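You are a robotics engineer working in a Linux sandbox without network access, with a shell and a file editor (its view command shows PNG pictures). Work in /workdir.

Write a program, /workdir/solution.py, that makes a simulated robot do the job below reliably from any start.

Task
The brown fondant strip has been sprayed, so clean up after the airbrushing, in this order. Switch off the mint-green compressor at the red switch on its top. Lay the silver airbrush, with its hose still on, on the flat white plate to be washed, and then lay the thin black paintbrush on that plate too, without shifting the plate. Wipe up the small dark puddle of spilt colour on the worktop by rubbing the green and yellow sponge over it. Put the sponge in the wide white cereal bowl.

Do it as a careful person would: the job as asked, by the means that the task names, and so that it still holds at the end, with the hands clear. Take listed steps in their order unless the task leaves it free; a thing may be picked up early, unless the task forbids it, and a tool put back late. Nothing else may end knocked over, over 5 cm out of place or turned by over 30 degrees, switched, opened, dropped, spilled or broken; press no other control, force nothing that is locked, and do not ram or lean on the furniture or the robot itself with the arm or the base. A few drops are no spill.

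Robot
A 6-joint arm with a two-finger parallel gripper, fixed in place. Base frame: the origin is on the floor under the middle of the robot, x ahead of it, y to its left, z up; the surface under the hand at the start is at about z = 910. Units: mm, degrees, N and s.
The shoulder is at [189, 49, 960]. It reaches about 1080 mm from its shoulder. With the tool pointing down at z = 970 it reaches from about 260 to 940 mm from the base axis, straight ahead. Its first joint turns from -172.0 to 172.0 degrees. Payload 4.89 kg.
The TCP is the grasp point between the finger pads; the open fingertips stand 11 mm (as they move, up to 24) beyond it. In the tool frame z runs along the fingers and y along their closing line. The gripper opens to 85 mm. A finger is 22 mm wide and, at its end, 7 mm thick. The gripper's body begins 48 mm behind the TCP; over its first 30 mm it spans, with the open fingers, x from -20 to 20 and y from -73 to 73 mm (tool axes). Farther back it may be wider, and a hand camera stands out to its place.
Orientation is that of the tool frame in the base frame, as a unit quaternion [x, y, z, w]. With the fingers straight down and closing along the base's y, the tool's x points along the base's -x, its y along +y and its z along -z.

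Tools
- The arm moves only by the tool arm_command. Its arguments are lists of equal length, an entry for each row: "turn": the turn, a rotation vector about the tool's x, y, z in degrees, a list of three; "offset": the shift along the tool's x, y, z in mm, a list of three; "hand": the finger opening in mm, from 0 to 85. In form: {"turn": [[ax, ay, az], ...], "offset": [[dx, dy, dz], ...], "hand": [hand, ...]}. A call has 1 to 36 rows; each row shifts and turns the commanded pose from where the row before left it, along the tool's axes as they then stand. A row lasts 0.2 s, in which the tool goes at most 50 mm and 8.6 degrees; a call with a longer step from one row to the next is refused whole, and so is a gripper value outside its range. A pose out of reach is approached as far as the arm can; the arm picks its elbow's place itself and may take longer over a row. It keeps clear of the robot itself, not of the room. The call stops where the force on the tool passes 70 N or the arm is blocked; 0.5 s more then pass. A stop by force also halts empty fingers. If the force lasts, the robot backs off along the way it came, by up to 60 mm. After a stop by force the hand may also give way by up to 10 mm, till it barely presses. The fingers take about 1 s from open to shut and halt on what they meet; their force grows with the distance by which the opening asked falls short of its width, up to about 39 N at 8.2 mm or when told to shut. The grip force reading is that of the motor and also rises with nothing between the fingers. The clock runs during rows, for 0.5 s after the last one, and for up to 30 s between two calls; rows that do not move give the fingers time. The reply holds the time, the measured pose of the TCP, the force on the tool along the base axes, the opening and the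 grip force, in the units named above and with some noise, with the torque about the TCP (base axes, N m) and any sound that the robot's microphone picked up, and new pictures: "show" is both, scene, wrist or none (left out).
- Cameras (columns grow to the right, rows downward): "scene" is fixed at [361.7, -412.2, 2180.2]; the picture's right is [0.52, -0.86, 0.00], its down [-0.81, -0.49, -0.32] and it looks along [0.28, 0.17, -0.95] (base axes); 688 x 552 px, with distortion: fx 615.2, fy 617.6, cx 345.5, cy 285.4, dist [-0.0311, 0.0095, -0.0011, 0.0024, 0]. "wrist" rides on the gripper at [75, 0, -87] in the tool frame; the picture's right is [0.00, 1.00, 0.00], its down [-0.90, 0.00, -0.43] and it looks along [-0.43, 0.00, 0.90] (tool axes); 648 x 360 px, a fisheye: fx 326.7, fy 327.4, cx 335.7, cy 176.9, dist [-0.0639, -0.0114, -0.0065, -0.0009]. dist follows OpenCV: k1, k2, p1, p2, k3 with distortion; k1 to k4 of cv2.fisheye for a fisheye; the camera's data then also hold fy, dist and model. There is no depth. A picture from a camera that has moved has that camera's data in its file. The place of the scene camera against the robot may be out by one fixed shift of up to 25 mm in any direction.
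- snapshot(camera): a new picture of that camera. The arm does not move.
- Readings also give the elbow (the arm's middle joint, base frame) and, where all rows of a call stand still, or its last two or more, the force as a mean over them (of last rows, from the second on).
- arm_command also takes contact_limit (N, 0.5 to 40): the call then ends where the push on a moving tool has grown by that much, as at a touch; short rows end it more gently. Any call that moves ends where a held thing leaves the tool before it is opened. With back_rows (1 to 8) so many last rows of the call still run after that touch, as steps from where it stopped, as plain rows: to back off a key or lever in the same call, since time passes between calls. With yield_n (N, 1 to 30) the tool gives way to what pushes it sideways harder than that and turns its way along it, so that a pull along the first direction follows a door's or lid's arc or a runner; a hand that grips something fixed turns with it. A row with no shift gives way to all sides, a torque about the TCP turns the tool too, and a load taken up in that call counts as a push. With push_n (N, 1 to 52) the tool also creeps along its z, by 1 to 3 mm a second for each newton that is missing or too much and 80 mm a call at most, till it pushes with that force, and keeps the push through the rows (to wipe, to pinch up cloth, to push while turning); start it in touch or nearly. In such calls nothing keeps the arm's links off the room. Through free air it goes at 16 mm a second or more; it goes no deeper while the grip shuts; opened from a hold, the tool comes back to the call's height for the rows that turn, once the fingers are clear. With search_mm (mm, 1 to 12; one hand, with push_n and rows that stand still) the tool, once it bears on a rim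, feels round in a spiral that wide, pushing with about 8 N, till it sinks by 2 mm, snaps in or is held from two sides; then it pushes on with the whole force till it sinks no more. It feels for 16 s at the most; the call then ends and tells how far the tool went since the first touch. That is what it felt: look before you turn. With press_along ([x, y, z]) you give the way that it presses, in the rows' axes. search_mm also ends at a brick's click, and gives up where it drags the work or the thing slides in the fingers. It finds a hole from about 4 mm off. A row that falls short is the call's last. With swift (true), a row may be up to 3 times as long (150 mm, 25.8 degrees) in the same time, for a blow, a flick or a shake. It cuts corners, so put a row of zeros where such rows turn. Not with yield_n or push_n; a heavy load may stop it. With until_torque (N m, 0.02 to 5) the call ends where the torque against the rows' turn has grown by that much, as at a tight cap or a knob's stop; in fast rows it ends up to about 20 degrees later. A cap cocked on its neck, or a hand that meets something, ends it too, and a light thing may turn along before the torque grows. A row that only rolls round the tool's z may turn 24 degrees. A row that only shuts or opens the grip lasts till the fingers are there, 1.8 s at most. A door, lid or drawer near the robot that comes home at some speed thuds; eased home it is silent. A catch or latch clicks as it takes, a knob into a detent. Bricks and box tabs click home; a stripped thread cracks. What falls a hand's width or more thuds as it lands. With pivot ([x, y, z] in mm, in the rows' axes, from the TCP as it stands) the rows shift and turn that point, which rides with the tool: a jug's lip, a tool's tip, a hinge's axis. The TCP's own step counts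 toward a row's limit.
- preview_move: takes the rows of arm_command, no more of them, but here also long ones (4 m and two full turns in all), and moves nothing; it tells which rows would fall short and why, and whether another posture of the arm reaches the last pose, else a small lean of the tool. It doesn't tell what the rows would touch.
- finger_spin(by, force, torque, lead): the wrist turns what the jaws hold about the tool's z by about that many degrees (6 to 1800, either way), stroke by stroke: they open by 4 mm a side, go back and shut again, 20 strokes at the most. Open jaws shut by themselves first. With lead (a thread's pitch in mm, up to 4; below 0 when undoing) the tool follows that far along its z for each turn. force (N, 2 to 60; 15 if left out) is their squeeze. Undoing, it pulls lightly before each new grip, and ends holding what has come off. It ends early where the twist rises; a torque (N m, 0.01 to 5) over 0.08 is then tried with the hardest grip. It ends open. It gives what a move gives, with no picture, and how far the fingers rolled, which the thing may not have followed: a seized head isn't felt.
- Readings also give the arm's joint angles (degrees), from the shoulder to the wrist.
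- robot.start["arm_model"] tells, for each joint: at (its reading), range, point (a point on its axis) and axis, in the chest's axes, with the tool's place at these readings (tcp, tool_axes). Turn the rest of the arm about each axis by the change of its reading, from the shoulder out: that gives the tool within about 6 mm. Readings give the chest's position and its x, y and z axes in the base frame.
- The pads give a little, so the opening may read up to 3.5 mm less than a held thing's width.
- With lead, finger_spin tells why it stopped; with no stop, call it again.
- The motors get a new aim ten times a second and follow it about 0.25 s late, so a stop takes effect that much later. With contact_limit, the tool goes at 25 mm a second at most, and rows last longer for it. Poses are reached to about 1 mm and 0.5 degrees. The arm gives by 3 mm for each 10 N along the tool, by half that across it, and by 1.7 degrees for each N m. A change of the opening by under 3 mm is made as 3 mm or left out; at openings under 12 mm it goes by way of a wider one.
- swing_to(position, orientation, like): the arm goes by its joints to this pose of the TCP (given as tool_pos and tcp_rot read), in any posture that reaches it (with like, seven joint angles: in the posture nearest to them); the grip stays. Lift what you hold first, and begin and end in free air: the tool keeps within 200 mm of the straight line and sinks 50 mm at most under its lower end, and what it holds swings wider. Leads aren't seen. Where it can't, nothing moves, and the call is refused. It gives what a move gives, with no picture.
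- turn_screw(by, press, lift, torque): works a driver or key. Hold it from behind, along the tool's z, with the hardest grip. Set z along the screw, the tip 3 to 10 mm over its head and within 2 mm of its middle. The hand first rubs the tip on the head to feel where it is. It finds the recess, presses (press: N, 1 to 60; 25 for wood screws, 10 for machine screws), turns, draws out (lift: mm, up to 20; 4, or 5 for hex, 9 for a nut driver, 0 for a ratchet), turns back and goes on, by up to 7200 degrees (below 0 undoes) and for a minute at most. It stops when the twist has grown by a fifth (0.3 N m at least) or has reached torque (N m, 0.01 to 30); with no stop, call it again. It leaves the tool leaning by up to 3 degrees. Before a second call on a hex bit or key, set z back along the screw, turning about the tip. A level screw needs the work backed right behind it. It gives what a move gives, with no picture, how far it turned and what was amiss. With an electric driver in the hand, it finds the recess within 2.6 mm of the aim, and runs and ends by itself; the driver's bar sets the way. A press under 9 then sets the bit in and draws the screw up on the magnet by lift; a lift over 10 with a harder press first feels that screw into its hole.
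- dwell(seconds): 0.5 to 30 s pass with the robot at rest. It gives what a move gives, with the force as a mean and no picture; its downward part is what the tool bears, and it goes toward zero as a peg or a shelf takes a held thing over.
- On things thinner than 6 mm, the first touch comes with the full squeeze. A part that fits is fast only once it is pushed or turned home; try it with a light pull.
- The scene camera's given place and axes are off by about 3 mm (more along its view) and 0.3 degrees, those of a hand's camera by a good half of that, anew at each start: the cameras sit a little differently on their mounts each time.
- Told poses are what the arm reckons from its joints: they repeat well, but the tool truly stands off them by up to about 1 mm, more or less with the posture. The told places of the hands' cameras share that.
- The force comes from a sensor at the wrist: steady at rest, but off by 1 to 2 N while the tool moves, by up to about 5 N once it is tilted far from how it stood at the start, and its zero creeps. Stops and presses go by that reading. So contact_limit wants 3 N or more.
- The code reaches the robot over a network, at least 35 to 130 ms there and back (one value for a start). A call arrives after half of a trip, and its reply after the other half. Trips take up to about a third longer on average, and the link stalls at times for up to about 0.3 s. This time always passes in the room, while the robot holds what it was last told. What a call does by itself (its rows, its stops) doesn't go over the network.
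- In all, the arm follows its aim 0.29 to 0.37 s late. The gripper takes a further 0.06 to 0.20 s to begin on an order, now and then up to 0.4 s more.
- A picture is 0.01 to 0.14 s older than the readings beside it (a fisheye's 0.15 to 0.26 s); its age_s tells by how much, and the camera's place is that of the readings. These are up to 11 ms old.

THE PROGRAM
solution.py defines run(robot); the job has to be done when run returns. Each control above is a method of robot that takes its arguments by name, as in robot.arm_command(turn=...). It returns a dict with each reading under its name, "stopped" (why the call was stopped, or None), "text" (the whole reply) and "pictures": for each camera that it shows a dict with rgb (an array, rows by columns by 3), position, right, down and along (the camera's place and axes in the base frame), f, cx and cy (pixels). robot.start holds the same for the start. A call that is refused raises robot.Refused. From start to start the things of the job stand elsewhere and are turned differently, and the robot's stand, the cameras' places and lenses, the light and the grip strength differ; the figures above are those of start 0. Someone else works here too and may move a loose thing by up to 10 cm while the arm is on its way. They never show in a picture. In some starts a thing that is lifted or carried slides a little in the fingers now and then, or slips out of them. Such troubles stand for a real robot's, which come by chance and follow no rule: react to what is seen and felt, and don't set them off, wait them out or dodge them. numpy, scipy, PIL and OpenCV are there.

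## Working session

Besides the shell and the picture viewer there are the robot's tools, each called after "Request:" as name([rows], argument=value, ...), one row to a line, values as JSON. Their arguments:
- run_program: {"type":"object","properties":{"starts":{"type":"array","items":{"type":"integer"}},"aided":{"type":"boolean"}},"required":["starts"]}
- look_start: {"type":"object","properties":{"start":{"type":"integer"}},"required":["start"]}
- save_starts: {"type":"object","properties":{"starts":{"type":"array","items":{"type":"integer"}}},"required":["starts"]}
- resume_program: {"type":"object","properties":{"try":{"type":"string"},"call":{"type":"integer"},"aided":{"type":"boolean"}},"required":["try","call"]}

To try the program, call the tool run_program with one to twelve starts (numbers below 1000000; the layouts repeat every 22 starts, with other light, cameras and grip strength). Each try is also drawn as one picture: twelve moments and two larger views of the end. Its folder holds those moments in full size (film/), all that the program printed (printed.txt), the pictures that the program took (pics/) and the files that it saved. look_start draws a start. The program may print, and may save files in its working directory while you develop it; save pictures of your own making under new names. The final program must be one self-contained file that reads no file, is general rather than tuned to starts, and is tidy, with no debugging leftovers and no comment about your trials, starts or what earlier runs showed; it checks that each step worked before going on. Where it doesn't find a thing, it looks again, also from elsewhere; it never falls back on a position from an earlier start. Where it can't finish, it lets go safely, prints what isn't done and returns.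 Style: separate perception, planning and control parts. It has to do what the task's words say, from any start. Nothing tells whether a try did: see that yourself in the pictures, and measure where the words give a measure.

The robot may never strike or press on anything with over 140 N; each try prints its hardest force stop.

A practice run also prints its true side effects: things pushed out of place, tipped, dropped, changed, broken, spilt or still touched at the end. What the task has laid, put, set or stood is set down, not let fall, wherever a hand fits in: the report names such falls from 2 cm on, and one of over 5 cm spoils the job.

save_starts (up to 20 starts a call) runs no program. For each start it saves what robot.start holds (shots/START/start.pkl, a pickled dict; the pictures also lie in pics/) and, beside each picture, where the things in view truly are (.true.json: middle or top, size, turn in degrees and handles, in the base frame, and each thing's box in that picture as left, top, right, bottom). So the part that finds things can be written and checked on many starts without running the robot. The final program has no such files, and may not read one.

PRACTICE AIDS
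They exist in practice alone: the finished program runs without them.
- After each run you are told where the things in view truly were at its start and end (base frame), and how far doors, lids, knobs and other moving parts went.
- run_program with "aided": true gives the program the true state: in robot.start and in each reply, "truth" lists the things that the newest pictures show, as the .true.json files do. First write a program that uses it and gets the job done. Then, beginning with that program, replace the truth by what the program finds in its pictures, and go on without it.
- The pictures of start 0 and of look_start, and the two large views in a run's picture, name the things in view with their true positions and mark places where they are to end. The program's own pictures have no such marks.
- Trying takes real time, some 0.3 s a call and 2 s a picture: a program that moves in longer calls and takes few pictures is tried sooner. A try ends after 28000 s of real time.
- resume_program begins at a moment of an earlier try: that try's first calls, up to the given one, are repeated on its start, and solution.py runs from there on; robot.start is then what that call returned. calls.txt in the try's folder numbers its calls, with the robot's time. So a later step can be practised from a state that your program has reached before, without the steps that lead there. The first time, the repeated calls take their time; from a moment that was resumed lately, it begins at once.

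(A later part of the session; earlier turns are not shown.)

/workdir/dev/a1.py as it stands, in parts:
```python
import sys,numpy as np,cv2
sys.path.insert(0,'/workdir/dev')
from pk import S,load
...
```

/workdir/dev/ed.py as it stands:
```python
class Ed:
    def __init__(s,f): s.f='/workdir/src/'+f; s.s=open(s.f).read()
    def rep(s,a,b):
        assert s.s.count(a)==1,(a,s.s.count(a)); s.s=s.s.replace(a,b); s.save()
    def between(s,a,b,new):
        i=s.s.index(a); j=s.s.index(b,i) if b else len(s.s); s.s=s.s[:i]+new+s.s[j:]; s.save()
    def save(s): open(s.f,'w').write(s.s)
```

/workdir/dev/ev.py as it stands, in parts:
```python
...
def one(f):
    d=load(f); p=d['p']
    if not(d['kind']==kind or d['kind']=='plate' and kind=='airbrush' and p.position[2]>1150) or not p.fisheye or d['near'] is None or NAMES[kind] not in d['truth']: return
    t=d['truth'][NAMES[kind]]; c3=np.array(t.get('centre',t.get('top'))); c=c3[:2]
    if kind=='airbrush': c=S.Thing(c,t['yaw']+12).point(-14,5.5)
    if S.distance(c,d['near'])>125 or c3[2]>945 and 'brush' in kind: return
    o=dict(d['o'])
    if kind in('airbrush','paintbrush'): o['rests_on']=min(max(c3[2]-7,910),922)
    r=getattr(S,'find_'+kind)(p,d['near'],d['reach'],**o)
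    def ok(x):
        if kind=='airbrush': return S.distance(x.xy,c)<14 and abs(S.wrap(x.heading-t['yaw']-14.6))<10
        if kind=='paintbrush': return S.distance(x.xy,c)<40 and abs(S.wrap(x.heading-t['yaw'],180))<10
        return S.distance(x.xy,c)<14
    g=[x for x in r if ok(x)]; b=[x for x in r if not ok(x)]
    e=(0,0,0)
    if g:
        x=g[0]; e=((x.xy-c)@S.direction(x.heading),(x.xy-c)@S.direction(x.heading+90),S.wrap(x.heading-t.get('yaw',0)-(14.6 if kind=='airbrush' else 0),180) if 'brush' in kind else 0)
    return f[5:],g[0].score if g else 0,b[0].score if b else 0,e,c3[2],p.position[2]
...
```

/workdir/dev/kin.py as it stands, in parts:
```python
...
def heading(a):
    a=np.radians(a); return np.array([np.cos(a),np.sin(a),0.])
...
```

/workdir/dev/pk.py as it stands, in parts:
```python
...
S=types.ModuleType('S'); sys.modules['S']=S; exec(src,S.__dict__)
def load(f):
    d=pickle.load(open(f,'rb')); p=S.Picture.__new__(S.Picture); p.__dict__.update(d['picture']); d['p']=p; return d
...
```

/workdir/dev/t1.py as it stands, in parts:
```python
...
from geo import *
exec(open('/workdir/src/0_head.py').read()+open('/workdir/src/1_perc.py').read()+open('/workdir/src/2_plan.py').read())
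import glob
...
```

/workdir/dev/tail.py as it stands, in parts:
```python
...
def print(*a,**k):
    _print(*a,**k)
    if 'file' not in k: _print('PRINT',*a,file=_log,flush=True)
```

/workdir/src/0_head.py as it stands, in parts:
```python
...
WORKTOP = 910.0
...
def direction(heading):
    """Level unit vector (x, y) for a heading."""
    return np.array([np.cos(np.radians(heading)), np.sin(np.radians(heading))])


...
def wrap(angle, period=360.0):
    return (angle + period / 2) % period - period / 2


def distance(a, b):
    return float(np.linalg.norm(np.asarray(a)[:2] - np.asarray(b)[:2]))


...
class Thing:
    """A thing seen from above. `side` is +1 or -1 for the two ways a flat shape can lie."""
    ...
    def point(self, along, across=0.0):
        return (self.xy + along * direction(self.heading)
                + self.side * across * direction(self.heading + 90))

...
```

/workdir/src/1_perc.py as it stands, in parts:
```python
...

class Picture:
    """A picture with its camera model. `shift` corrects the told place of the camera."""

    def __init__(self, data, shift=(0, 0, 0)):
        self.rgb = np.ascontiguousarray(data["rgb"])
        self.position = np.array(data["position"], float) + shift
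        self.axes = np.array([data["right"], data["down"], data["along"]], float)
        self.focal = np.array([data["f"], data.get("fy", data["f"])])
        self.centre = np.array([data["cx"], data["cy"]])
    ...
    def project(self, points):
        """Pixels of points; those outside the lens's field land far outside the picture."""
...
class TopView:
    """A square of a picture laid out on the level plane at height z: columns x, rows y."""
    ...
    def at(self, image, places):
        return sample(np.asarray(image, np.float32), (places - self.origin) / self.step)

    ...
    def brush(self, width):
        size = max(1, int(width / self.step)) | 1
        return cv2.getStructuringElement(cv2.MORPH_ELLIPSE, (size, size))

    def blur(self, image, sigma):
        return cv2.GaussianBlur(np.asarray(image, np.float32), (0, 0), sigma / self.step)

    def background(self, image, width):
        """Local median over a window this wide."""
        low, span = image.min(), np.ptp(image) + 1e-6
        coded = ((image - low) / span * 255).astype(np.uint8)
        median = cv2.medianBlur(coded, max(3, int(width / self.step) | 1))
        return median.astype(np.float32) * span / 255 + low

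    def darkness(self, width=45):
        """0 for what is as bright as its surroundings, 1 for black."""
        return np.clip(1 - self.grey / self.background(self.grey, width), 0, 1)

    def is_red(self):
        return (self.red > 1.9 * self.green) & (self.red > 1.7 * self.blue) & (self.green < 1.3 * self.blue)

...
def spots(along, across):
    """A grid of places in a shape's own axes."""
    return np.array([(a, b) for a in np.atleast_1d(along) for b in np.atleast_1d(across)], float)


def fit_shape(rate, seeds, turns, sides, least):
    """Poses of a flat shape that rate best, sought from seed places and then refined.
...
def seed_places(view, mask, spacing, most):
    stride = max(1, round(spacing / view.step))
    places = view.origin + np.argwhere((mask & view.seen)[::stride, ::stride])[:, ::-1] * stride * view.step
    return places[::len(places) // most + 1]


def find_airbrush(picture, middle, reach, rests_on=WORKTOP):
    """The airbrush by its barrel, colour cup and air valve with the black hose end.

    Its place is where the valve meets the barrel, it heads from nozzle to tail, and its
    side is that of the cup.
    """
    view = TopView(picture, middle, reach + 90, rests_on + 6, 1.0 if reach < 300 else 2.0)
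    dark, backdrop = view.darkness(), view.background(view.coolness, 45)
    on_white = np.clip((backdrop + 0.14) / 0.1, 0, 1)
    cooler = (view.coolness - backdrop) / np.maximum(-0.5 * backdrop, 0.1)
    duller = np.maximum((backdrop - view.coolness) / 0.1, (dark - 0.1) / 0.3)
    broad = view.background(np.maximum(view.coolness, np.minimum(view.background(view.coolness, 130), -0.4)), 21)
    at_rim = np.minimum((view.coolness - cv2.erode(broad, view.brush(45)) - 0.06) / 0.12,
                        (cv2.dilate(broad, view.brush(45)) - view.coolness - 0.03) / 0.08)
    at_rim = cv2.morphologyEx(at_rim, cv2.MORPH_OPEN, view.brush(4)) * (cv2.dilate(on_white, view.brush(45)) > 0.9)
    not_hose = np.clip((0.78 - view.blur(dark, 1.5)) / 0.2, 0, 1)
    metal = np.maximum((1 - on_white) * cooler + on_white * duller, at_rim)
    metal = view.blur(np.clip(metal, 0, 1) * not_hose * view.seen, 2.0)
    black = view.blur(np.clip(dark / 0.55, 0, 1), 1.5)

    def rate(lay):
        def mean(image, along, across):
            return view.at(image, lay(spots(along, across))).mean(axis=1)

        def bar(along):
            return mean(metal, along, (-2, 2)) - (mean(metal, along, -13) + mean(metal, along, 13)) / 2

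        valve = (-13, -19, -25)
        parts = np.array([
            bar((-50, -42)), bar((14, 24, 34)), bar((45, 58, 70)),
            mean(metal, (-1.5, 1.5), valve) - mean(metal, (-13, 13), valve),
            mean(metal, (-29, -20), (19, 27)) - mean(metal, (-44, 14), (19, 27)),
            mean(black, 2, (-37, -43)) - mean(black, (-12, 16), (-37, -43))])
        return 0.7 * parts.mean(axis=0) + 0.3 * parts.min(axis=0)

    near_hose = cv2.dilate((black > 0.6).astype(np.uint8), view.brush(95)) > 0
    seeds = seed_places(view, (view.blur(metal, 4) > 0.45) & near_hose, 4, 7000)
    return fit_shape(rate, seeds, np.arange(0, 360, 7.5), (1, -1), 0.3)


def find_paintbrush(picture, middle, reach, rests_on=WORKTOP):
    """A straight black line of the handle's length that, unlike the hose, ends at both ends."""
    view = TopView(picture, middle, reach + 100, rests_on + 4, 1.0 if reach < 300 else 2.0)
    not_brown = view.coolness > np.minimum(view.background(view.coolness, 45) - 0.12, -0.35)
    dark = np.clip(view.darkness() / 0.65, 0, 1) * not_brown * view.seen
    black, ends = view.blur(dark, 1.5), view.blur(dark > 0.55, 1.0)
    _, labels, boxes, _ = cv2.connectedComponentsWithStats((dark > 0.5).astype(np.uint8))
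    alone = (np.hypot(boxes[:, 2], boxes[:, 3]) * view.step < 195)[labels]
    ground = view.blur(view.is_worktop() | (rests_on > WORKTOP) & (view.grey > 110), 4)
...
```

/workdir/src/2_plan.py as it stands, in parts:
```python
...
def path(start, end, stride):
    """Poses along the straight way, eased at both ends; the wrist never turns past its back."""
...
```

View /workdir/view/a.png

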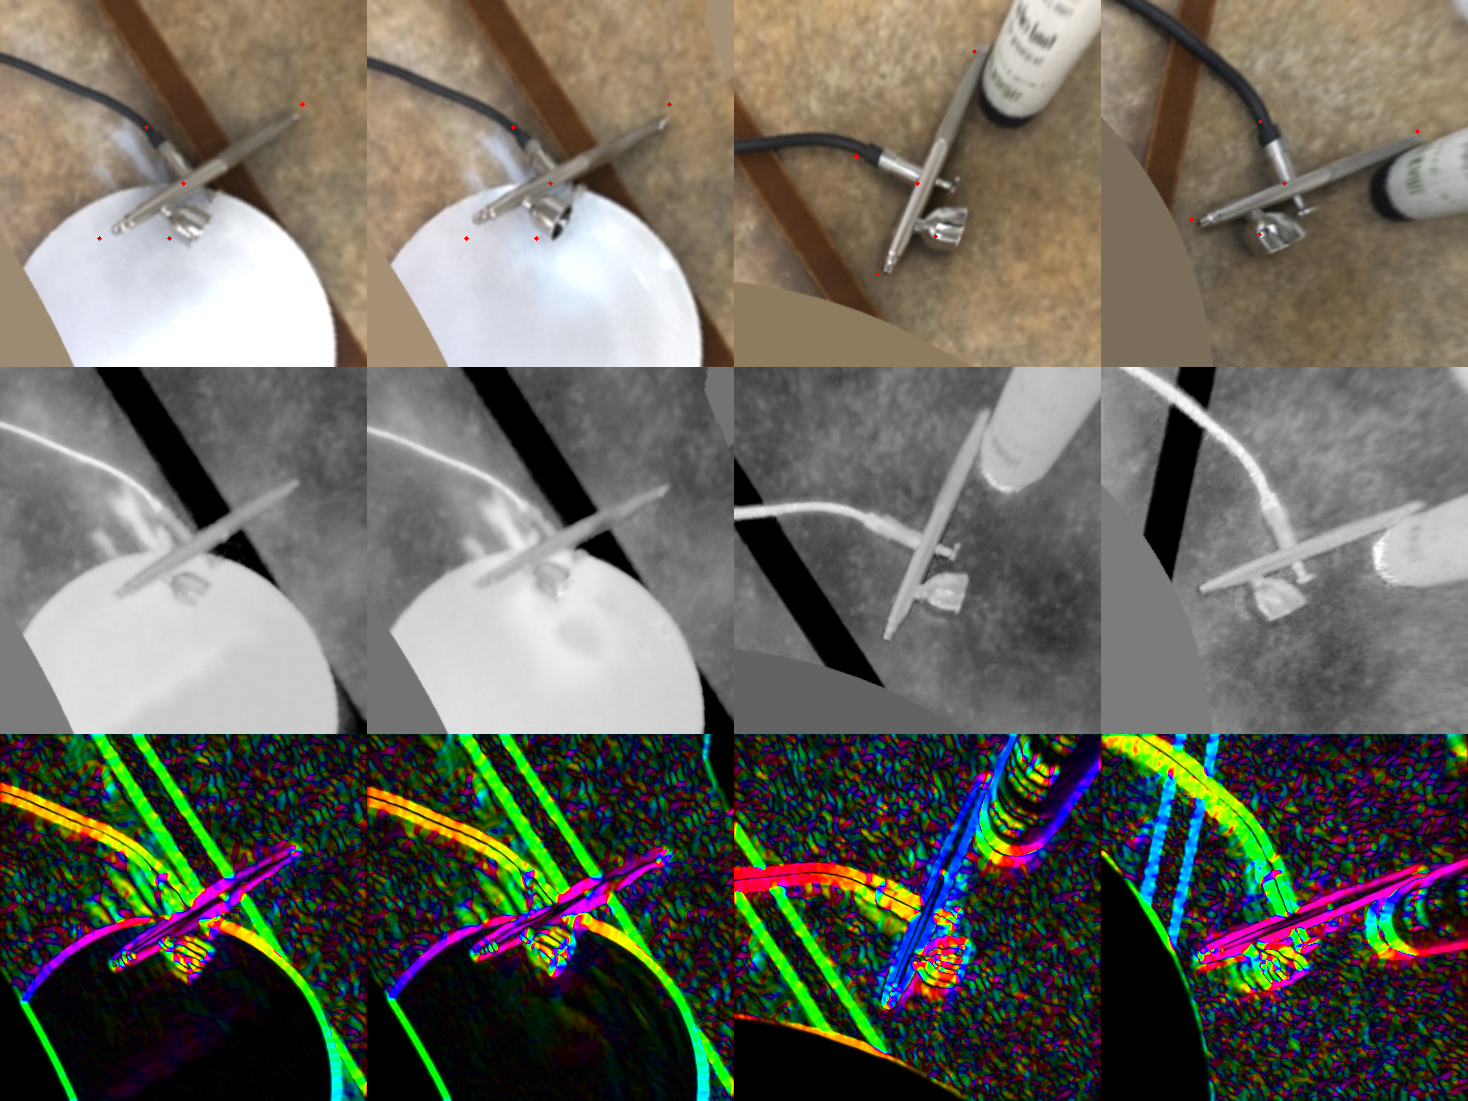

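```bash
cd /workdir; cat dev/t1.py | head -70; python3 - <<'E'
import sys; sys.path.insert(0,'dev')
from ed import Ed
e=Ed('1_perc.py')
e.between('def find_airbrush','def find_paintbrush','''def find_airbrush(picture, middle, reach, rests_on=WORKTOP):
    """The airbrush by its barrel, colour cup and air valve with the black hose end.

    Its place is where the valve meets the barrel, it heads from nozzle to tail, and its
    side is that of the cup. Each part counts by the metal's hue and by the run of its edges.
    """
    view = TopView(picture, middle, reach + 90, rests_on + 6, 1.0 if reach < 300 else 2.0)
    dark, backdrop = view.darkness(), view.background(view.coolness, 45)
    on_white = np.clip((backdrop + 0.14) / 0.1, 0, 1)
    cooler = (view.coolness - backdrop) / np.maximum(-0.5 * backdrop, 0.1)
    duller = np.maximum((backdrop - view.coolness) / 0.1, (dark - 0.1) / 0.3)
    not_hose = np.clip((0.78 - view.blur(dark, 1.5)) / 0.2, 0, 1) * view.seen
    metal = view.blur(np.clip((1 - on_white) * cooler + on_white * duller, 0, 1) * not_hose, 2.0)
    black = view.blur(np.clip(dark / 0.55, 0, 1), 1.5)
    plain = view.blur(np.clip((view.coolness + 0.5) / 0.15, 0, 1) * np.clip((0.1 - view.coolness) / 0.1, 0, 1) * not_hose, 1.5)
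    edges, grain = view.edges()

    def rate(lay):
        origin, ahead = np.moveaxis(lay(spots((0, 1), 0)), 1, 0)
        twice = ((ahead - origin) @ (1, 1j)) ** 2

        def mean(image, along, across):
            return view.at(image, lay(spots(along, across))).mean(axis=1)

        def lengthwise(along, across):
            return mean(grain[0], along, across) * twice.real + mean(grain[1], along, across) * twice.imag

        def bar(along):
            hue = mean(metal, along, (-2, 2)) - mean(metal, along, (-13, 13))
            return hue, mean(plain, along, 0) * np.minimum(lengthwise(along, -4), lengthwise(along, 4)) - np.maximum(lengthwise(along, (-15, 15)), 0) / 2

        valve, cup = (-13, -19, -25), (19, 27)
        sleeve = mean(black, 2, (-37, -43)) - mean(black, (-12, 16), (-37, -43))
        parts = np.array([
            bar((-50, -42)), bar((14, 24, 34)), bar((45, 58, 70)),
            (mean(metal, (-1.5, 1.5), valve) - mean(metal, (-13, 13), valve), -lengthwise((-4, 4), valve) * mean(plain, 0, valve)),
            (mean(metal, (-29, -20), cup) - mean(metal, (-44, 14), cup), mean(edges, (-29, -24, -19), (15, 21)) - mean(edges, (-46, 20), cup)),
            (sleeve, sleeve)])
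        parts = np.tensordot(parts, W, (1, 0))
        return 0.7 * parts.mean(axis=0) + 0.3 * parts.min(axis=0)

    near_hose = cv2.dilate((black > 0.6).astype(np.uint8), view.brush(95)) > 0
    seeds = seed_places(view, (view.blur(np.maximum(metal, plain * edges), 4) > 0.45) & near_hose, 4, 7000)
    return fit_shape(rate, seeds, np.arange(0, 360, 7.5), (1, -1), 0.3)


''')
e.rep('''    def is_red(self):''','''    def edges(self):
        """How clear an edge is at each place (0 to 1), and that times (cos, sin) of twice its heading."""
        squares = 0
        for image in (np.log(self.grey), 1.5 * self.coolness):
            by_y, by_x = np.gradient(self.blur(image, 0.9), self.step)
            squares = squares + np.array([by_x ** 2 + by_y ** 2, by_y ** 2 - by_x ** 2, -2 * by_x * by_y])
        squares = np.array([self.blur(square, 1.2) for square in squares])
        strength, *grain = (self.blur(square / (squares[0] + E ** 2), 1.0) for square in squares)
        return strength, grain

    def is_red(self):''')
e.rep('class Picture:','''import os
W=np.array(eval(os.environ.get('W','(.5,.5)'))); E=float(os.environ.get('E',0.04))
class Picture:''')
s=open('dev/ev.py').read().replace("S.distance(x.xy,c)<14 and abs(S.wrap(x.heading-t['yaw']-14.6))<10","S.distance(x.xy,c)<19 and abs(S.wrap(x.heading-t['yaw']-14.6))<10")
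open('dev/ev.py','w').write(s)
E
nproc; for w in "(1,0)" "(0,1)" "(.5,.5)"; do echo $w; ( time W=$w python3 dev/ev.py airbrush 6 '009*' '01*' ) 2>&1 | grep -v -E "^$|user|sys"; done
```

```text
import sys,time
from geo import *
exec(open('/workdir/src/0_head.py').read()+open('/workdir/src/1_perc.py').read()+open('/workdir/src/2_plan.py').read())
import glob
ids=sorted(int(p.split('/')[-2]) for p in glob.glob('/workdir/shots/*/start.pkl'))
F={'sw':(find_switch,'compressor switch'),'pl':(find_plate,'side plate'),'bo':(find_bowl,'small bowl'),'sp':(find_sponge,'sponge'),'pu':(find_puddle,None),'air':(find_airbrush,'airbrush'),'br':(find_paintbrush,'fine paintbrush')}
cam=sys.argv[1]
for k in sys.argv[2].split(','):
    f,name=F[k]; out=[]; t0=time.time()
    for n in ids:
        s=load(n); t=truth(n); p,yaw=room(n); K=Kinematics(s); pic=scene_picture(s,K.links(K.joints(s))) if cam=='scene' else wrist_picture(s,wrist_camera_shift(s),False)
        r=[x for x in f(pic,np.array([500,0]),800) if np.linalg.norm(x.xy)<(1200 if k in('sw','air') else 1030)]
        if name:
            if name not in t: out.append(f'{n}:?'); continue
            c=np.array(t[name].get('centre',t[name].get('top')))[:2]
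        else: c=Thing(p,yaw).point(-610,-290)
        lim=50 if name else 110
        good=[x.score for x in r if distance(x.xy,c)<lim]; bad=[x for x in r if distance(x.xy,c)>=lim]
        e=f'{n}:'+(f'{good[0]:.2f}' if good else 'MISS')
        if good and cam=='wrist' and name: e+=f'/{min(distance(x.xy,c) for x in r):.0f}'
        if bad:
            d=bad[0].xy-p; e+=f'[!{bad[0].score:.2f}@{d@direction(yaw):.0f},{d@direction(yaw+90):.0f}]'
        out.append(e)
    print(k,f'{(time.time()-t0)/len(ids):.1f}s',' '.join(out))
2
(1,0)
81 true pct [0.   0.   0.   0.34 0.82] false max [0.33 0.39 0.43] err mean/sd [ 3.6  3.2 -0.6] [1.7 1.6 1.4]
011_start8/f076.pkl 0.00 0.36 [0 0 0] 930.0 1198
011_start8/f034.pkl 0.00 0.35 [0 0 0] 930.0 1198
011_start8/f082.pkl 0.00 0.35 [0 0 0] 930.0 1242
011_start8/f054.pkl 0.00 0.35 [0 0 0] 930.0 1242
011_start8/f068.pkl 0.00 0.34 [0 0 0] 930.0 1243
011_start8/f040.pkl 0.00 0.34 [0 0 0] 930.0 1242
real	0m32.763s
(0,1)
81 true pct [0.   0.   0.   0.41 0.75] false max [0.32 0.38 0.4 ] err mean/sd [ 3.2  3.4 -0.5] [1.9 1.2 1.7]
011_start8/f034.pkl 0.00 0.40 [0 0 0] 930.0 1198
011_start8/f020.pkl 0.00 0.39 [0 0 0] 930.0 1199
011_start8/f059.pkl 0.00 0.39 [0 0 0] 930.0 1210
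011_start8/f076.pkl 0.00 0.38 [0 0 0] 930.0 1198
011_start8/f045.pkl 0.00 0.38 [0 0 0] 930.0 1211
011_start8/f048.pkl 0.00 0.38 [0 0 0] 930.0 1198
real	0m33.262s
(.5,.5)
81 true pct [0.   0.   0.   0.42 0.78] false max [0.   0.33 0.38] err mean/sd [ 4.   3.3 -1. ] [1.4 1.2 1.9]
011_start8/f084.pkl 0.00 0.33 [0 0 0] 930.0 1263
011_start8/f042.pkl 0.00 0.33 [0 0 0] 930.0 1262
011_start8/f028.pkl 0.00 0.33 [0 0 0] 930.0 1262
011_start8/f070.pkl 0.00 0.32 [0 0 0] 930.0 1262
011_start8/f056.pkl 0.00 0.32 [0 0 0] 930.0 1262
011_start8/f068.pkl 0.00 0.32 [0 0 0] 930.0 1243
real	0m33.053s
```

```bash
cd /workdir; cat > dev/a2.py <<'E'
import sys,numpy as np,cv2
sys.path.insert(0,'/workdir/dev')
import pk
from pk import S,load
src=open('/workdir/src/1_perc.py').read()
src=src.replace("        parts = np.tensordot","        DBG['parts']=parts\n        parts = np.tensordot").replace("    near_hose =","    DBG.update(locals())\n    near_hose =")
S.DBG={}; exec(src,S.__dict__)
ims=[]
for f in sys.argv[1:]:
    d=load(f); p=d['p']; t=d['truth']['airbrush']; c3=np.array(t['centre']); c=S.Thing(c3[:2],t['yaw']+12).point(-14,5.5)
    r=S.find_airbrush(p,c,30,min(c3[2]-7,922)); D=S.DBG; v=D['view']
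    best=None
    for side in (1,-1):
        g=np.stack(np.meshgrid(np.arange(-16,17,1.),np.arange(-16,17,1.),np.arange(-8,9,2.)),-1).reshape(-1,3)+np.r_[c,t['yaw']+14.6]
        ahead=S.direction(g[:,2]).T[:,None]; left=side*S.direction(g[:,2]+90).T[:,None]
        sc=D['rate'](lambda l:g[:,None,:2]+ahead*l[:,:1]+left*l[:,1:]); i=sc.argmax()
        if best is None or sc[i]>best[0]: best=sc[i],g[i],side,D['parts'][...,i]
    print(f,round(best[0],2),(best[1]-np.r_[c,t['yaw']+14.6]).round(),best[2],[round(x.score,2) for x in r]); print(best[3].T.round(2))
    th=S.Thing(best[1][:2],best[1][2],side=best[2])
    col=[np.dstack([v.blue,v.green,v.red]).clip(0,255).astype(np.uint8)]+[cv2.cvtColor((np.clip(D[k],0,1)*255).astype(np.uint8),8) for k in ('metal','plain','edges','black')]
    for a,b in [(0,0),(-50,0),(70,0),(2,-40),(-25,23),(0,-19)]:
        q=(th.point(a,b)-v.origin)/v.step
        for im in col: cv2.circle(im,tuple(q.astype(int).tolist()),1,(0,0,255),-1)
    ims.append(np.hstack(col))
cv2.imwrite('view/a.png',cv2.resize(np.vstack(ims),None,fx=1.25,fy=1.25))
E
python3 dev/a2.py runs/011_start8/f018.pkl runs/011_start8/f020.pkl runs/011_start8/f011.pkl  runs/011_start7/f011.pkl
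```

```text
runs/011_start8/f018.pkl 0.34 [3. 0. 0.] 1 [0.34]
[[0.65 0.67 0.59 0.06 0.23 0.25]
 [0.31 0.78 0.56 0.67 0.05 0.25]]
runs/011_start8/f020.pkl 0.24 [ 16. -11.   6.] 1 []
[[ 0.44  0.42  0.4  -0.07  0.78  0.31]
 [ 0.63  0.53  0.21  0.    0.34  0.31]]
runs/011_start8/f011.pkl 0.78 [ 5. -3.  0.] 1 [0.78, 0.32, 0.32]
[[0.77 0.9  0.68 0.95 0.87 0.87]
 [0.9  0.79 0.79 0.88 0.51 0.87]]
runs/011_start7/f011.pkl 0.71 [3. 3. 0.] 1 [0.71, 0.3]
[[0.66 0.91 0.74 0.89 0.65 0.76]
 [0.87 0.71 0.71 0.83 0.57 0.76]]
```

View /workdir/view/a.png

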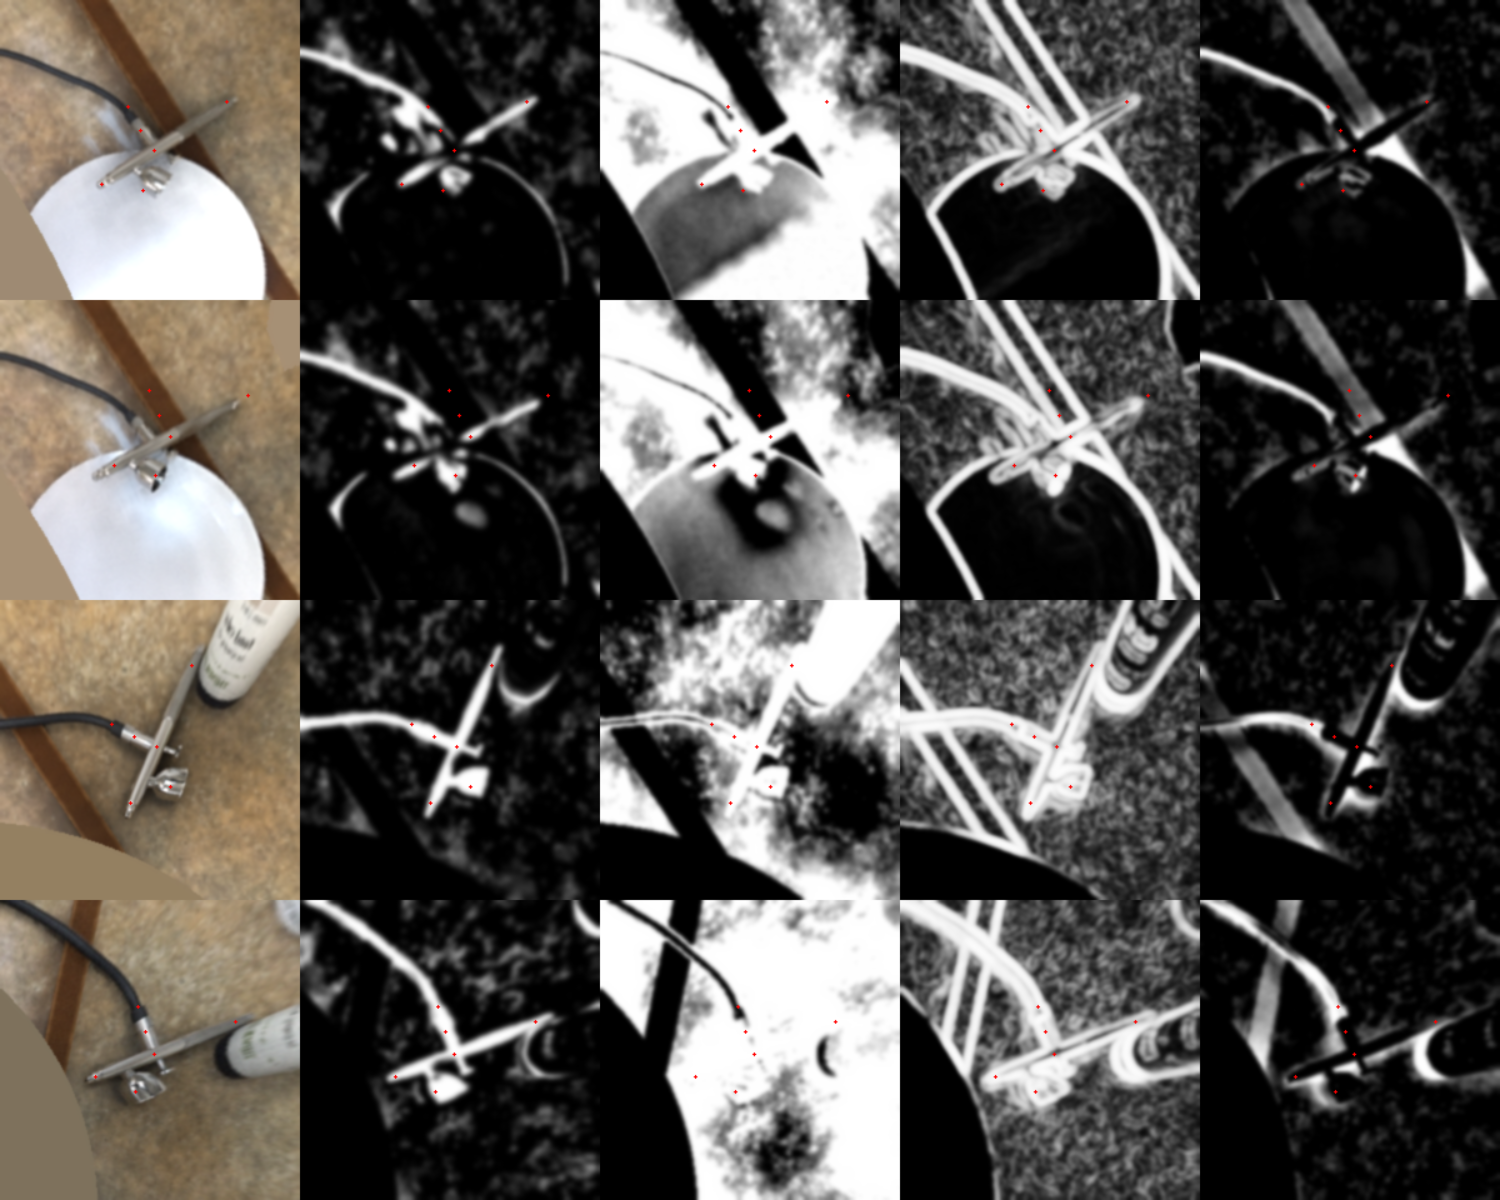

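```bash
cd /workdir; python3 - <<'E'
import sys; sys.path.insert(0,'dev')
from ed import Ed
e=Ed('1_perc.py')
e.between('def find_airbrush','def find_paintbrush','''def find_airbrush(picture, middle, reach, rests_on=WORKTOP):
    """The airbrush by its barrel, colour cup and air valve with the black hose end.

    Its place is where the valve meets the barrel, it heads from nozzle to tail, and its
    side is that of the cup. Each part counts by the metal's hue and by the run of its edges.
    """
    view = TopView(picture, middle, reach + 90, rests_on + 6, 1.0 if reach < 300 else 2.0)
    dark, backdrop = view.darkness(), view.background(view.coolness, 45)
    on_white = np.clip((backdrop + 0.14) / 0.1, 0, 1)
    cooler = (view.coolness - backdrop) / np.maximum(-0.5 * backdrop, 0.1)
    duller = np.maximum((backdrop - view.coolness) / 0.1, (dark - 0.1) / 0.3)
    not_black = np.clip((0.78 - view.blur(dark, 1.5)) / 0.2, 0, 1) * view.seen
    not_brown = np.clip((view.coolness + 0.55) / 0.15, 0, 1)
    metal = view.blur(np.clip((1 - on_white) * cooler + on_white * duller, 0, 1) * not_black, 2.0)
    black = view.blur(np.clip(dark / 0.55, 0, 1) * not_brown, 1.5)
    grey = view.blur(not_brown * not_black, 1.5)
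    edges, grain = view.edges()

    def rate(lay):
        twice_heading = (np.diff(lay(spots((0, 1), 0)), axis=1)[:, 0] @ (1, 1j)) ** 2

        def mean(image, along, across, skew=0.0):
            return view.at(image, lay(spots(along, across) @ ((1, 0), (skew, 1 - abs(skew) / 2)))).mean(axis=1)

        def lengthwise(*where):
            return mean(grain[0], *where) * twice_heading.real + mean(grain[1], *where) * twice_heading.imag

        def bar(along):
            flanked = np.minimum(lengthwise(along, -4), lengthwise(along, 4)) * mean(grey, along, 0)
            return (mean(metal, along, (-2, 2)) - mean(metal, along, (-13, 13)),
                    flanked - np.maximum(lengthwise(along, (-15, 15)), 0) / 2)

        def fittings(skew):
            valve, sleeve, cup = ((-13, -19, -25), skew), ((-37, -43), skew), ((19, 27), skew)
            return [(mean(metal, (-1.5, 1.5), *valve) - mean(metal, (-13, 13), *valve),
                     -lengthwise((-4, 4), *valve) * mean(grey, 0, *valve)),
                    (mean(metal, (-29, -20), *cup) - mean(metal, (-44, 14), *cup),
                     mean(edges, (-29, -24, -19), (15, 21), skew) - mean(edges, (-52, 24), *cup)),
                    (mean(black, 2, *sleeve) - mean(black, (-12, 16), *sleeve),) * 2]

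        barrel = [bar((-50, -42)), bar((14, 24, 34)), bar((45, 58, 70))]
        parts = np.array([barrel + fittings(skew) for skew in (-0.2, 0.0, 0.2)])
        DBG['parts']=parts
        parts = W[0] * parts.max(axis=2) + W[1] * parts.mean(axis=2)
        return ((1-W[2]) * parts.mean(axis=1) + W[2] * parts.min(axis=1)).max(axis=0)

    near_hose = cv2.dilate((black > 0.6).astype(np.uint8), view.brush(95)) > 0
    seeds = seed_places(view, (view.blur(np.maximum(metal, grey * edges * 0.6), 4) > 0.45) & near_hose, 4, 7000)
    return fit_shape(rate, seeds, np.arange(0, 360, 7.5), (1, -1), 0.3)


''')
e.rep("'(.5,.5)'))); E","'(.5,.5,.3)'))); DBG={}; E")
s=open('dev/ev.py').read().replace("if S.distance(c,d['near'])>125","if S.distance(c,d['near'])>125 or not p.clear[tuple(np.clip(p.project(c3[None])[0][::-1].astype(int),0,(359,647)))]")
open('dev/ev.py','w').write(s)
E
cat > dev/airset.txt <<'E'
E
for w in "(1,0,.3)" "(0,1,.3)" "(.5,.5,.3)" "(1,0,.1)"; do echo $w; ( time W=$w python3 dev/ev.py airbrush 6 '009*' '01*' ) 2>&1 | grep -v -E "^$|user|sys"; done
```

```text
(1,0,.3)
76 true pct [0.   0.   0.   0.68 0.85] false max [0.45 0.5  0.59] err mean/sd [5.6 2.5 0.4] [2.1 1.9 1.8]
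011_start8/f048.pkl 0.00 0.52 [0 0 0] 930.0 1198
011_start8/f038.pkl 0.00 0.51 [0 0 0] 930.0 1335
011_start8/f052.pkl 0.00 0.51 [0 0 0] 930.0 1335
011_start8/f080.pkl 0.00 0.50 [0 0 0] 930.0 1335
011_start8/f024.pkl 0.00 0.49 [0 0 0] 930.0 1335
011_start8/f066.pkl 0.00 0.49 [0 0 0] 930.0 1334
real	0m30.369s
(0,1,.3)
76 true pct [0.   0.   0.   0.53 0.8 ] false max [0.33 0.38 0.42] err mean/sd [5.5 2.4 0.4] [2.4 1.9 2.1]
011_start8/f042.pkl 0.00 0.38 [0 0 0] 930.0 1262
011_start8/f028.pkl 0.00 0.38 [0 0 0] 930.0 1262
011_start8/f084.pkl 0.00 0.38 [0 0 0] 930.0 1263
011_start8/f056.pkl 0.00 0.38 [0 0 0] 930.0 1262
011_start8/f070.pkl 0.00 0.37 [0 0 0] 930.0 1262
011_start8/f038.pkl 0.00 0.36 [0 0 0] 930.0 1335
real	0m30.505s
(.5,.5,.3)
76 true pct [0.   0.   0.   0.63 0.83] false max [0.39 0.43 0.51] err mean/sd [5.5 2.5 0.3] [2.1 1.9 1.9]
011_start8/f048.pkl 0.00 0.44 [0 0 0] 930.0 1198
011_start8/f038.pkl 0.00 0.42 [0 0 0] 930.0 1335
011_start8/f052.pkl 0.00 0.42 [0 0 0] 930.0 1335
011_start8/f080.pkl 0.00 0.41 [0 0 0] 930.0 1335
011_start8/f066.pkl 0.00 0.41 [0 0 0] 930.0 1334
011_start8/f028.pkl 0.00 0.41 [0 0 0] 930.0 1262
real	0m30.096s
(1,0,.1)
76 true pct [0.   0.   0.   0.72 0.87] false max [0.52 0.56 0.62] err mean/sd [5.6 2.3 0.4] [2.1 2.  1.9]
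011_start8/f070.pkl 0.00 0.57 [0 0 0] 930.0 1262
011_start8/f028.pkl 0.00 0.56 [0 0 0] 930.0 1262
011_start8/f056.pkl 0.00 0.56 [0 0 0] 930.0 1262
011_start8/f042.pkl 0.00 0.56 [0 0 0] 930.0 1262
011_start8/f084.pkl 0.00 0.56 [0 0 0] 930.0 1263
011_start8/f040.pkl 0.00 0.53 [0 0 0] 930.0 1242
real	0m30.258s
```

```bash
cd /workdir; cat > dev/a3.py <<'E'
import sys,numpy as np,cv2
sys.path.insert(0,'/workdir/dev')
from pk import S,load
for f in sys.argv[1:]:
    d=load(f); p=d['p']; t=d['truth']['airbrush']; c3=np.array(t['centre']); c=S.Thing(c3[:2],t['yaw']+12).point(-14,5.5)
    r=S.find_airbrush(p,d['near'],d['reach'],min(c3[2]-7,922))
    print(f,d['near'].round(),d['reach'],c.round(),t['yaw']+14.6,[((x.xy-c).round().tolist(),round(x.heading),x.side,round(x.score,2)) for x in r[:4]])
E
python3 dev/a3.py runs/011_start8/f0{17,18,19,20,22,24,26,28}.pkl
```

```text
runs/011_start8/f017.pkl [ 774. -349.] 170.0 [ 784. -449.] -33.4 [([6.0, -4.0], -30, 1, 0.53), ([-19.0, 3.0], 158, -1, 0.37), ([-205.0, -61.0], -108, -1, 0.32), ([19.0, 308.0], -136, 1, 0.3)]
runs/011_start8/f018.pkl [ 793. -430.] 170.0 [ 784. -449.] -33.4 [([7.0, -3.0], -33, 1, 0.63), ([227.0, 143.0], -69, -1, 0.31), ([141.0, -196.0], 156, 1, 0.3)]
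runs/011_start8/f019.pkl [ 793. -430.] 170.0 [ 784. -449.] -33.4 [([9.0, -0.0], -37, 1, 0.58), ([-11.0, -8.0], -126, 1, 0.37), ([222.0, 140.0], -71, -1, 0.31)]
runs/011_start8/f020.pkl [ 793. -430.] 170.0 [ 784. -449.] -33.4 [([5.0, -5.0], -29, 1, 0.52), ([-21.0, 2.0], 159, -1, 0.41), ([-9.0, 3.0], 64, -1, 0.33), ([-151.0, -84.0], -74, -1, 0.32)]
runs/011_start8/f022.pkl [ 793. -430.] 350.0 [ 784. -449.] -33.4 [([-148.0, 292.0], -84, -1, 0.32), ([-179.0, 138.0], -118, 1, 0.31)]
runs/011_start8/f024.pkl [ 793. -430.] 350.0 [ 784. -449.] -33.4 [([210.0, 414.0], -172, 1, 0.4), ([221.0, 414.0], 5, -1, 0.34), ([-196.0, 104.0], -117, -1, 0.32), ([-153.0, 290.0], 96, 1, 0.32)]
runs/011_start8/f026.pkl [ 793. -430.] 350.0 [ 784. -449.] -33.4 [([204.0, 416.0], -163, -1, 0.39), ([226.0, -287.0], 52, -1, 0.35), ([-233.0, -22.0], -142, -1, 0.34), ([-146.0, 281.0], -84, -1, 0.34)]
runs/011_start8/f028.pkl [ 793. -430.] 350.0 [ 784. -449.] -33.4 [([219.0, 413.0], -170, 1, 0.41), ([232.0, 417.0], 10, -1, 0.34), ([-141.0, 296.0], -85, -1, 0.34), ([-40.0, 428.0], 32, 1, 0.3)]
```

```bash
cd /workdir; python3 dev/pk.py view/a.png 3 0.8 runs/011_start8/f02{1,2,4,6,8}.pkl runs/011_start8/f030.pkl; sed -i "s/ or not p.clear\[tuple.*359,647)))\]/ or p.position[2]>1225 or abs(p.project(c3[None])[0]-(324,180)).dot((1\/300,0))>1 or abs(p.project(c3[None])[0][1]-180)>140/" dev/ev.py; grep -n "1225" dev/ev.py; for w in "(1,0,.3)" "(0,1,.3)" "(.5,.5,.3)" "(.5,.5,.15)"; do echo $w; ( time W=$w python3 dev/ev.py airbrush 6 '009*' '01*' ) 2>&1 | grep -v -E "^$|user|sys"; done
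```

```text
13:    if S.distance(c,d['near'])>125 or p.position[2]>1225 or abs(p.project(c3[None])[0]-(324,180)).dot((1/300,0))>1 or abs(p.project(c3[None])[0][1]-180)>140 or c3[2]>945 and 'brush' in kind: return
(1,0,.3)
56 true pct [0.   0.58 0.65 0.71 0.85] false max [0.44 0.5  0.59] err mean/sd [5.6 2.5 0.4] [2.1 1.9 1.8]
011_start8/f048.pkl 0.00 0.52 [0 0 0] 930.0 1198
011_start8/f073.pkl 0.00 0.44 [0 0 0] 930.0 1210
011_start8/f076.pkl 0.58 0.52 [ 6.1 -1.3  3.4] 930.0 1198
011_start8/f034.pkl 0.58 0.51 [ 7.  -1.4  3.7] 930.0 1198
011_start8/f062.pkl 0.60 0.52 [ 6.8 -1.6  3.7] 930.0 1198
011_start8/f020.pkl 0.59 0.50 [ 6.7 -1.3  3.7] 930.0 1199
real	0m21.602s
(0,1,.3)
56 true pct [0.   0.43 0.5  0.65 0.8 ] false max [0.33 0.37 0.42] err mean/sd [5.5 2.4 0.4] [2.4 1.9 2.1]
011_start8/f048.pkl 0.00 0.35 [0 0 0] 930.0 1198
011_start8/f073.pkl 0.00 0.00 [0 0 0] 930.0 1210
011_start8/f076.pkl 0.43 0.34 [ 7.1 -1.8  5.2] 930.0 1198
011_start8/f034.pkl 0.42 0.33 [ 7.1 -1.8  5.2] 930.0 1198
011_start8/f062.pkl 0.44 0.33 [ 7.1 -1.8  4.9] 930.0 1198
011_start8/f020.pkl 0.44 0.31 [ 7.1 -1.8  4.9] 930.0 1199
real	0m21.914s
(.5,.5,.3)
56 true pct [0.   0.51 0.59 0.68 0.83] false max [0.38 0.43 0.51] err mean/sd [5.5 2.5 0.3] [2.1 1.9 1.9]
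011_start8/f048.pkl 0.00 0.44 [0 0 0] 930.0 1198
011_start8/f073.pkl 0.00 0.36 [0 0 0] 930.0 1210
011_start8/f076.pkl 0.50 0.43 [ 7.  -1.5  4.4] 930.0 1198
011_start8/f062.pkl 0.52 0.44 [ 7.4 -1.5  3.7] 930.0 1198
011_start8/f034.pkl 0.51 0.43 [ 7.2 -1.4  4.2] 930.0 1198
011_start8/f020.pkl 0.52 0.41 [ 6.8 -1.6  4.4] 930.0 1199
real	0m22.439s
(.5,.5,.15)
56 true pct [0.   0.53 0.6  0.71 0.84] false max [0.45 0.47 0.53] err mean/sd [5.3 2.4 0.5] [2.1 2.  2. ]
011_start8/f073.pkl 0.00 0.39 [0 0 0] 930.0 1210
011_start8/f048.pkl 0.53 0.47 [ 6.9 -1.9  4.7] 930.0 1198
011_start8/f076.pkl 0.52 0.46 [ 4.9 -1.8  4.4] 930.0 1198
011_start8/f062.pkl 0.53 0.47 [ 7.  -1.5  4.2] 930.0 1198
011_start8/f034.pkl 0.52 0.45 [ 6.2 -1.7  4.4] 930.0 1198
011_start8/f020.pkl 0.54 0.44 [ 5.  -1.5  4.4] 930.0 1199
real	0m22.191s
```

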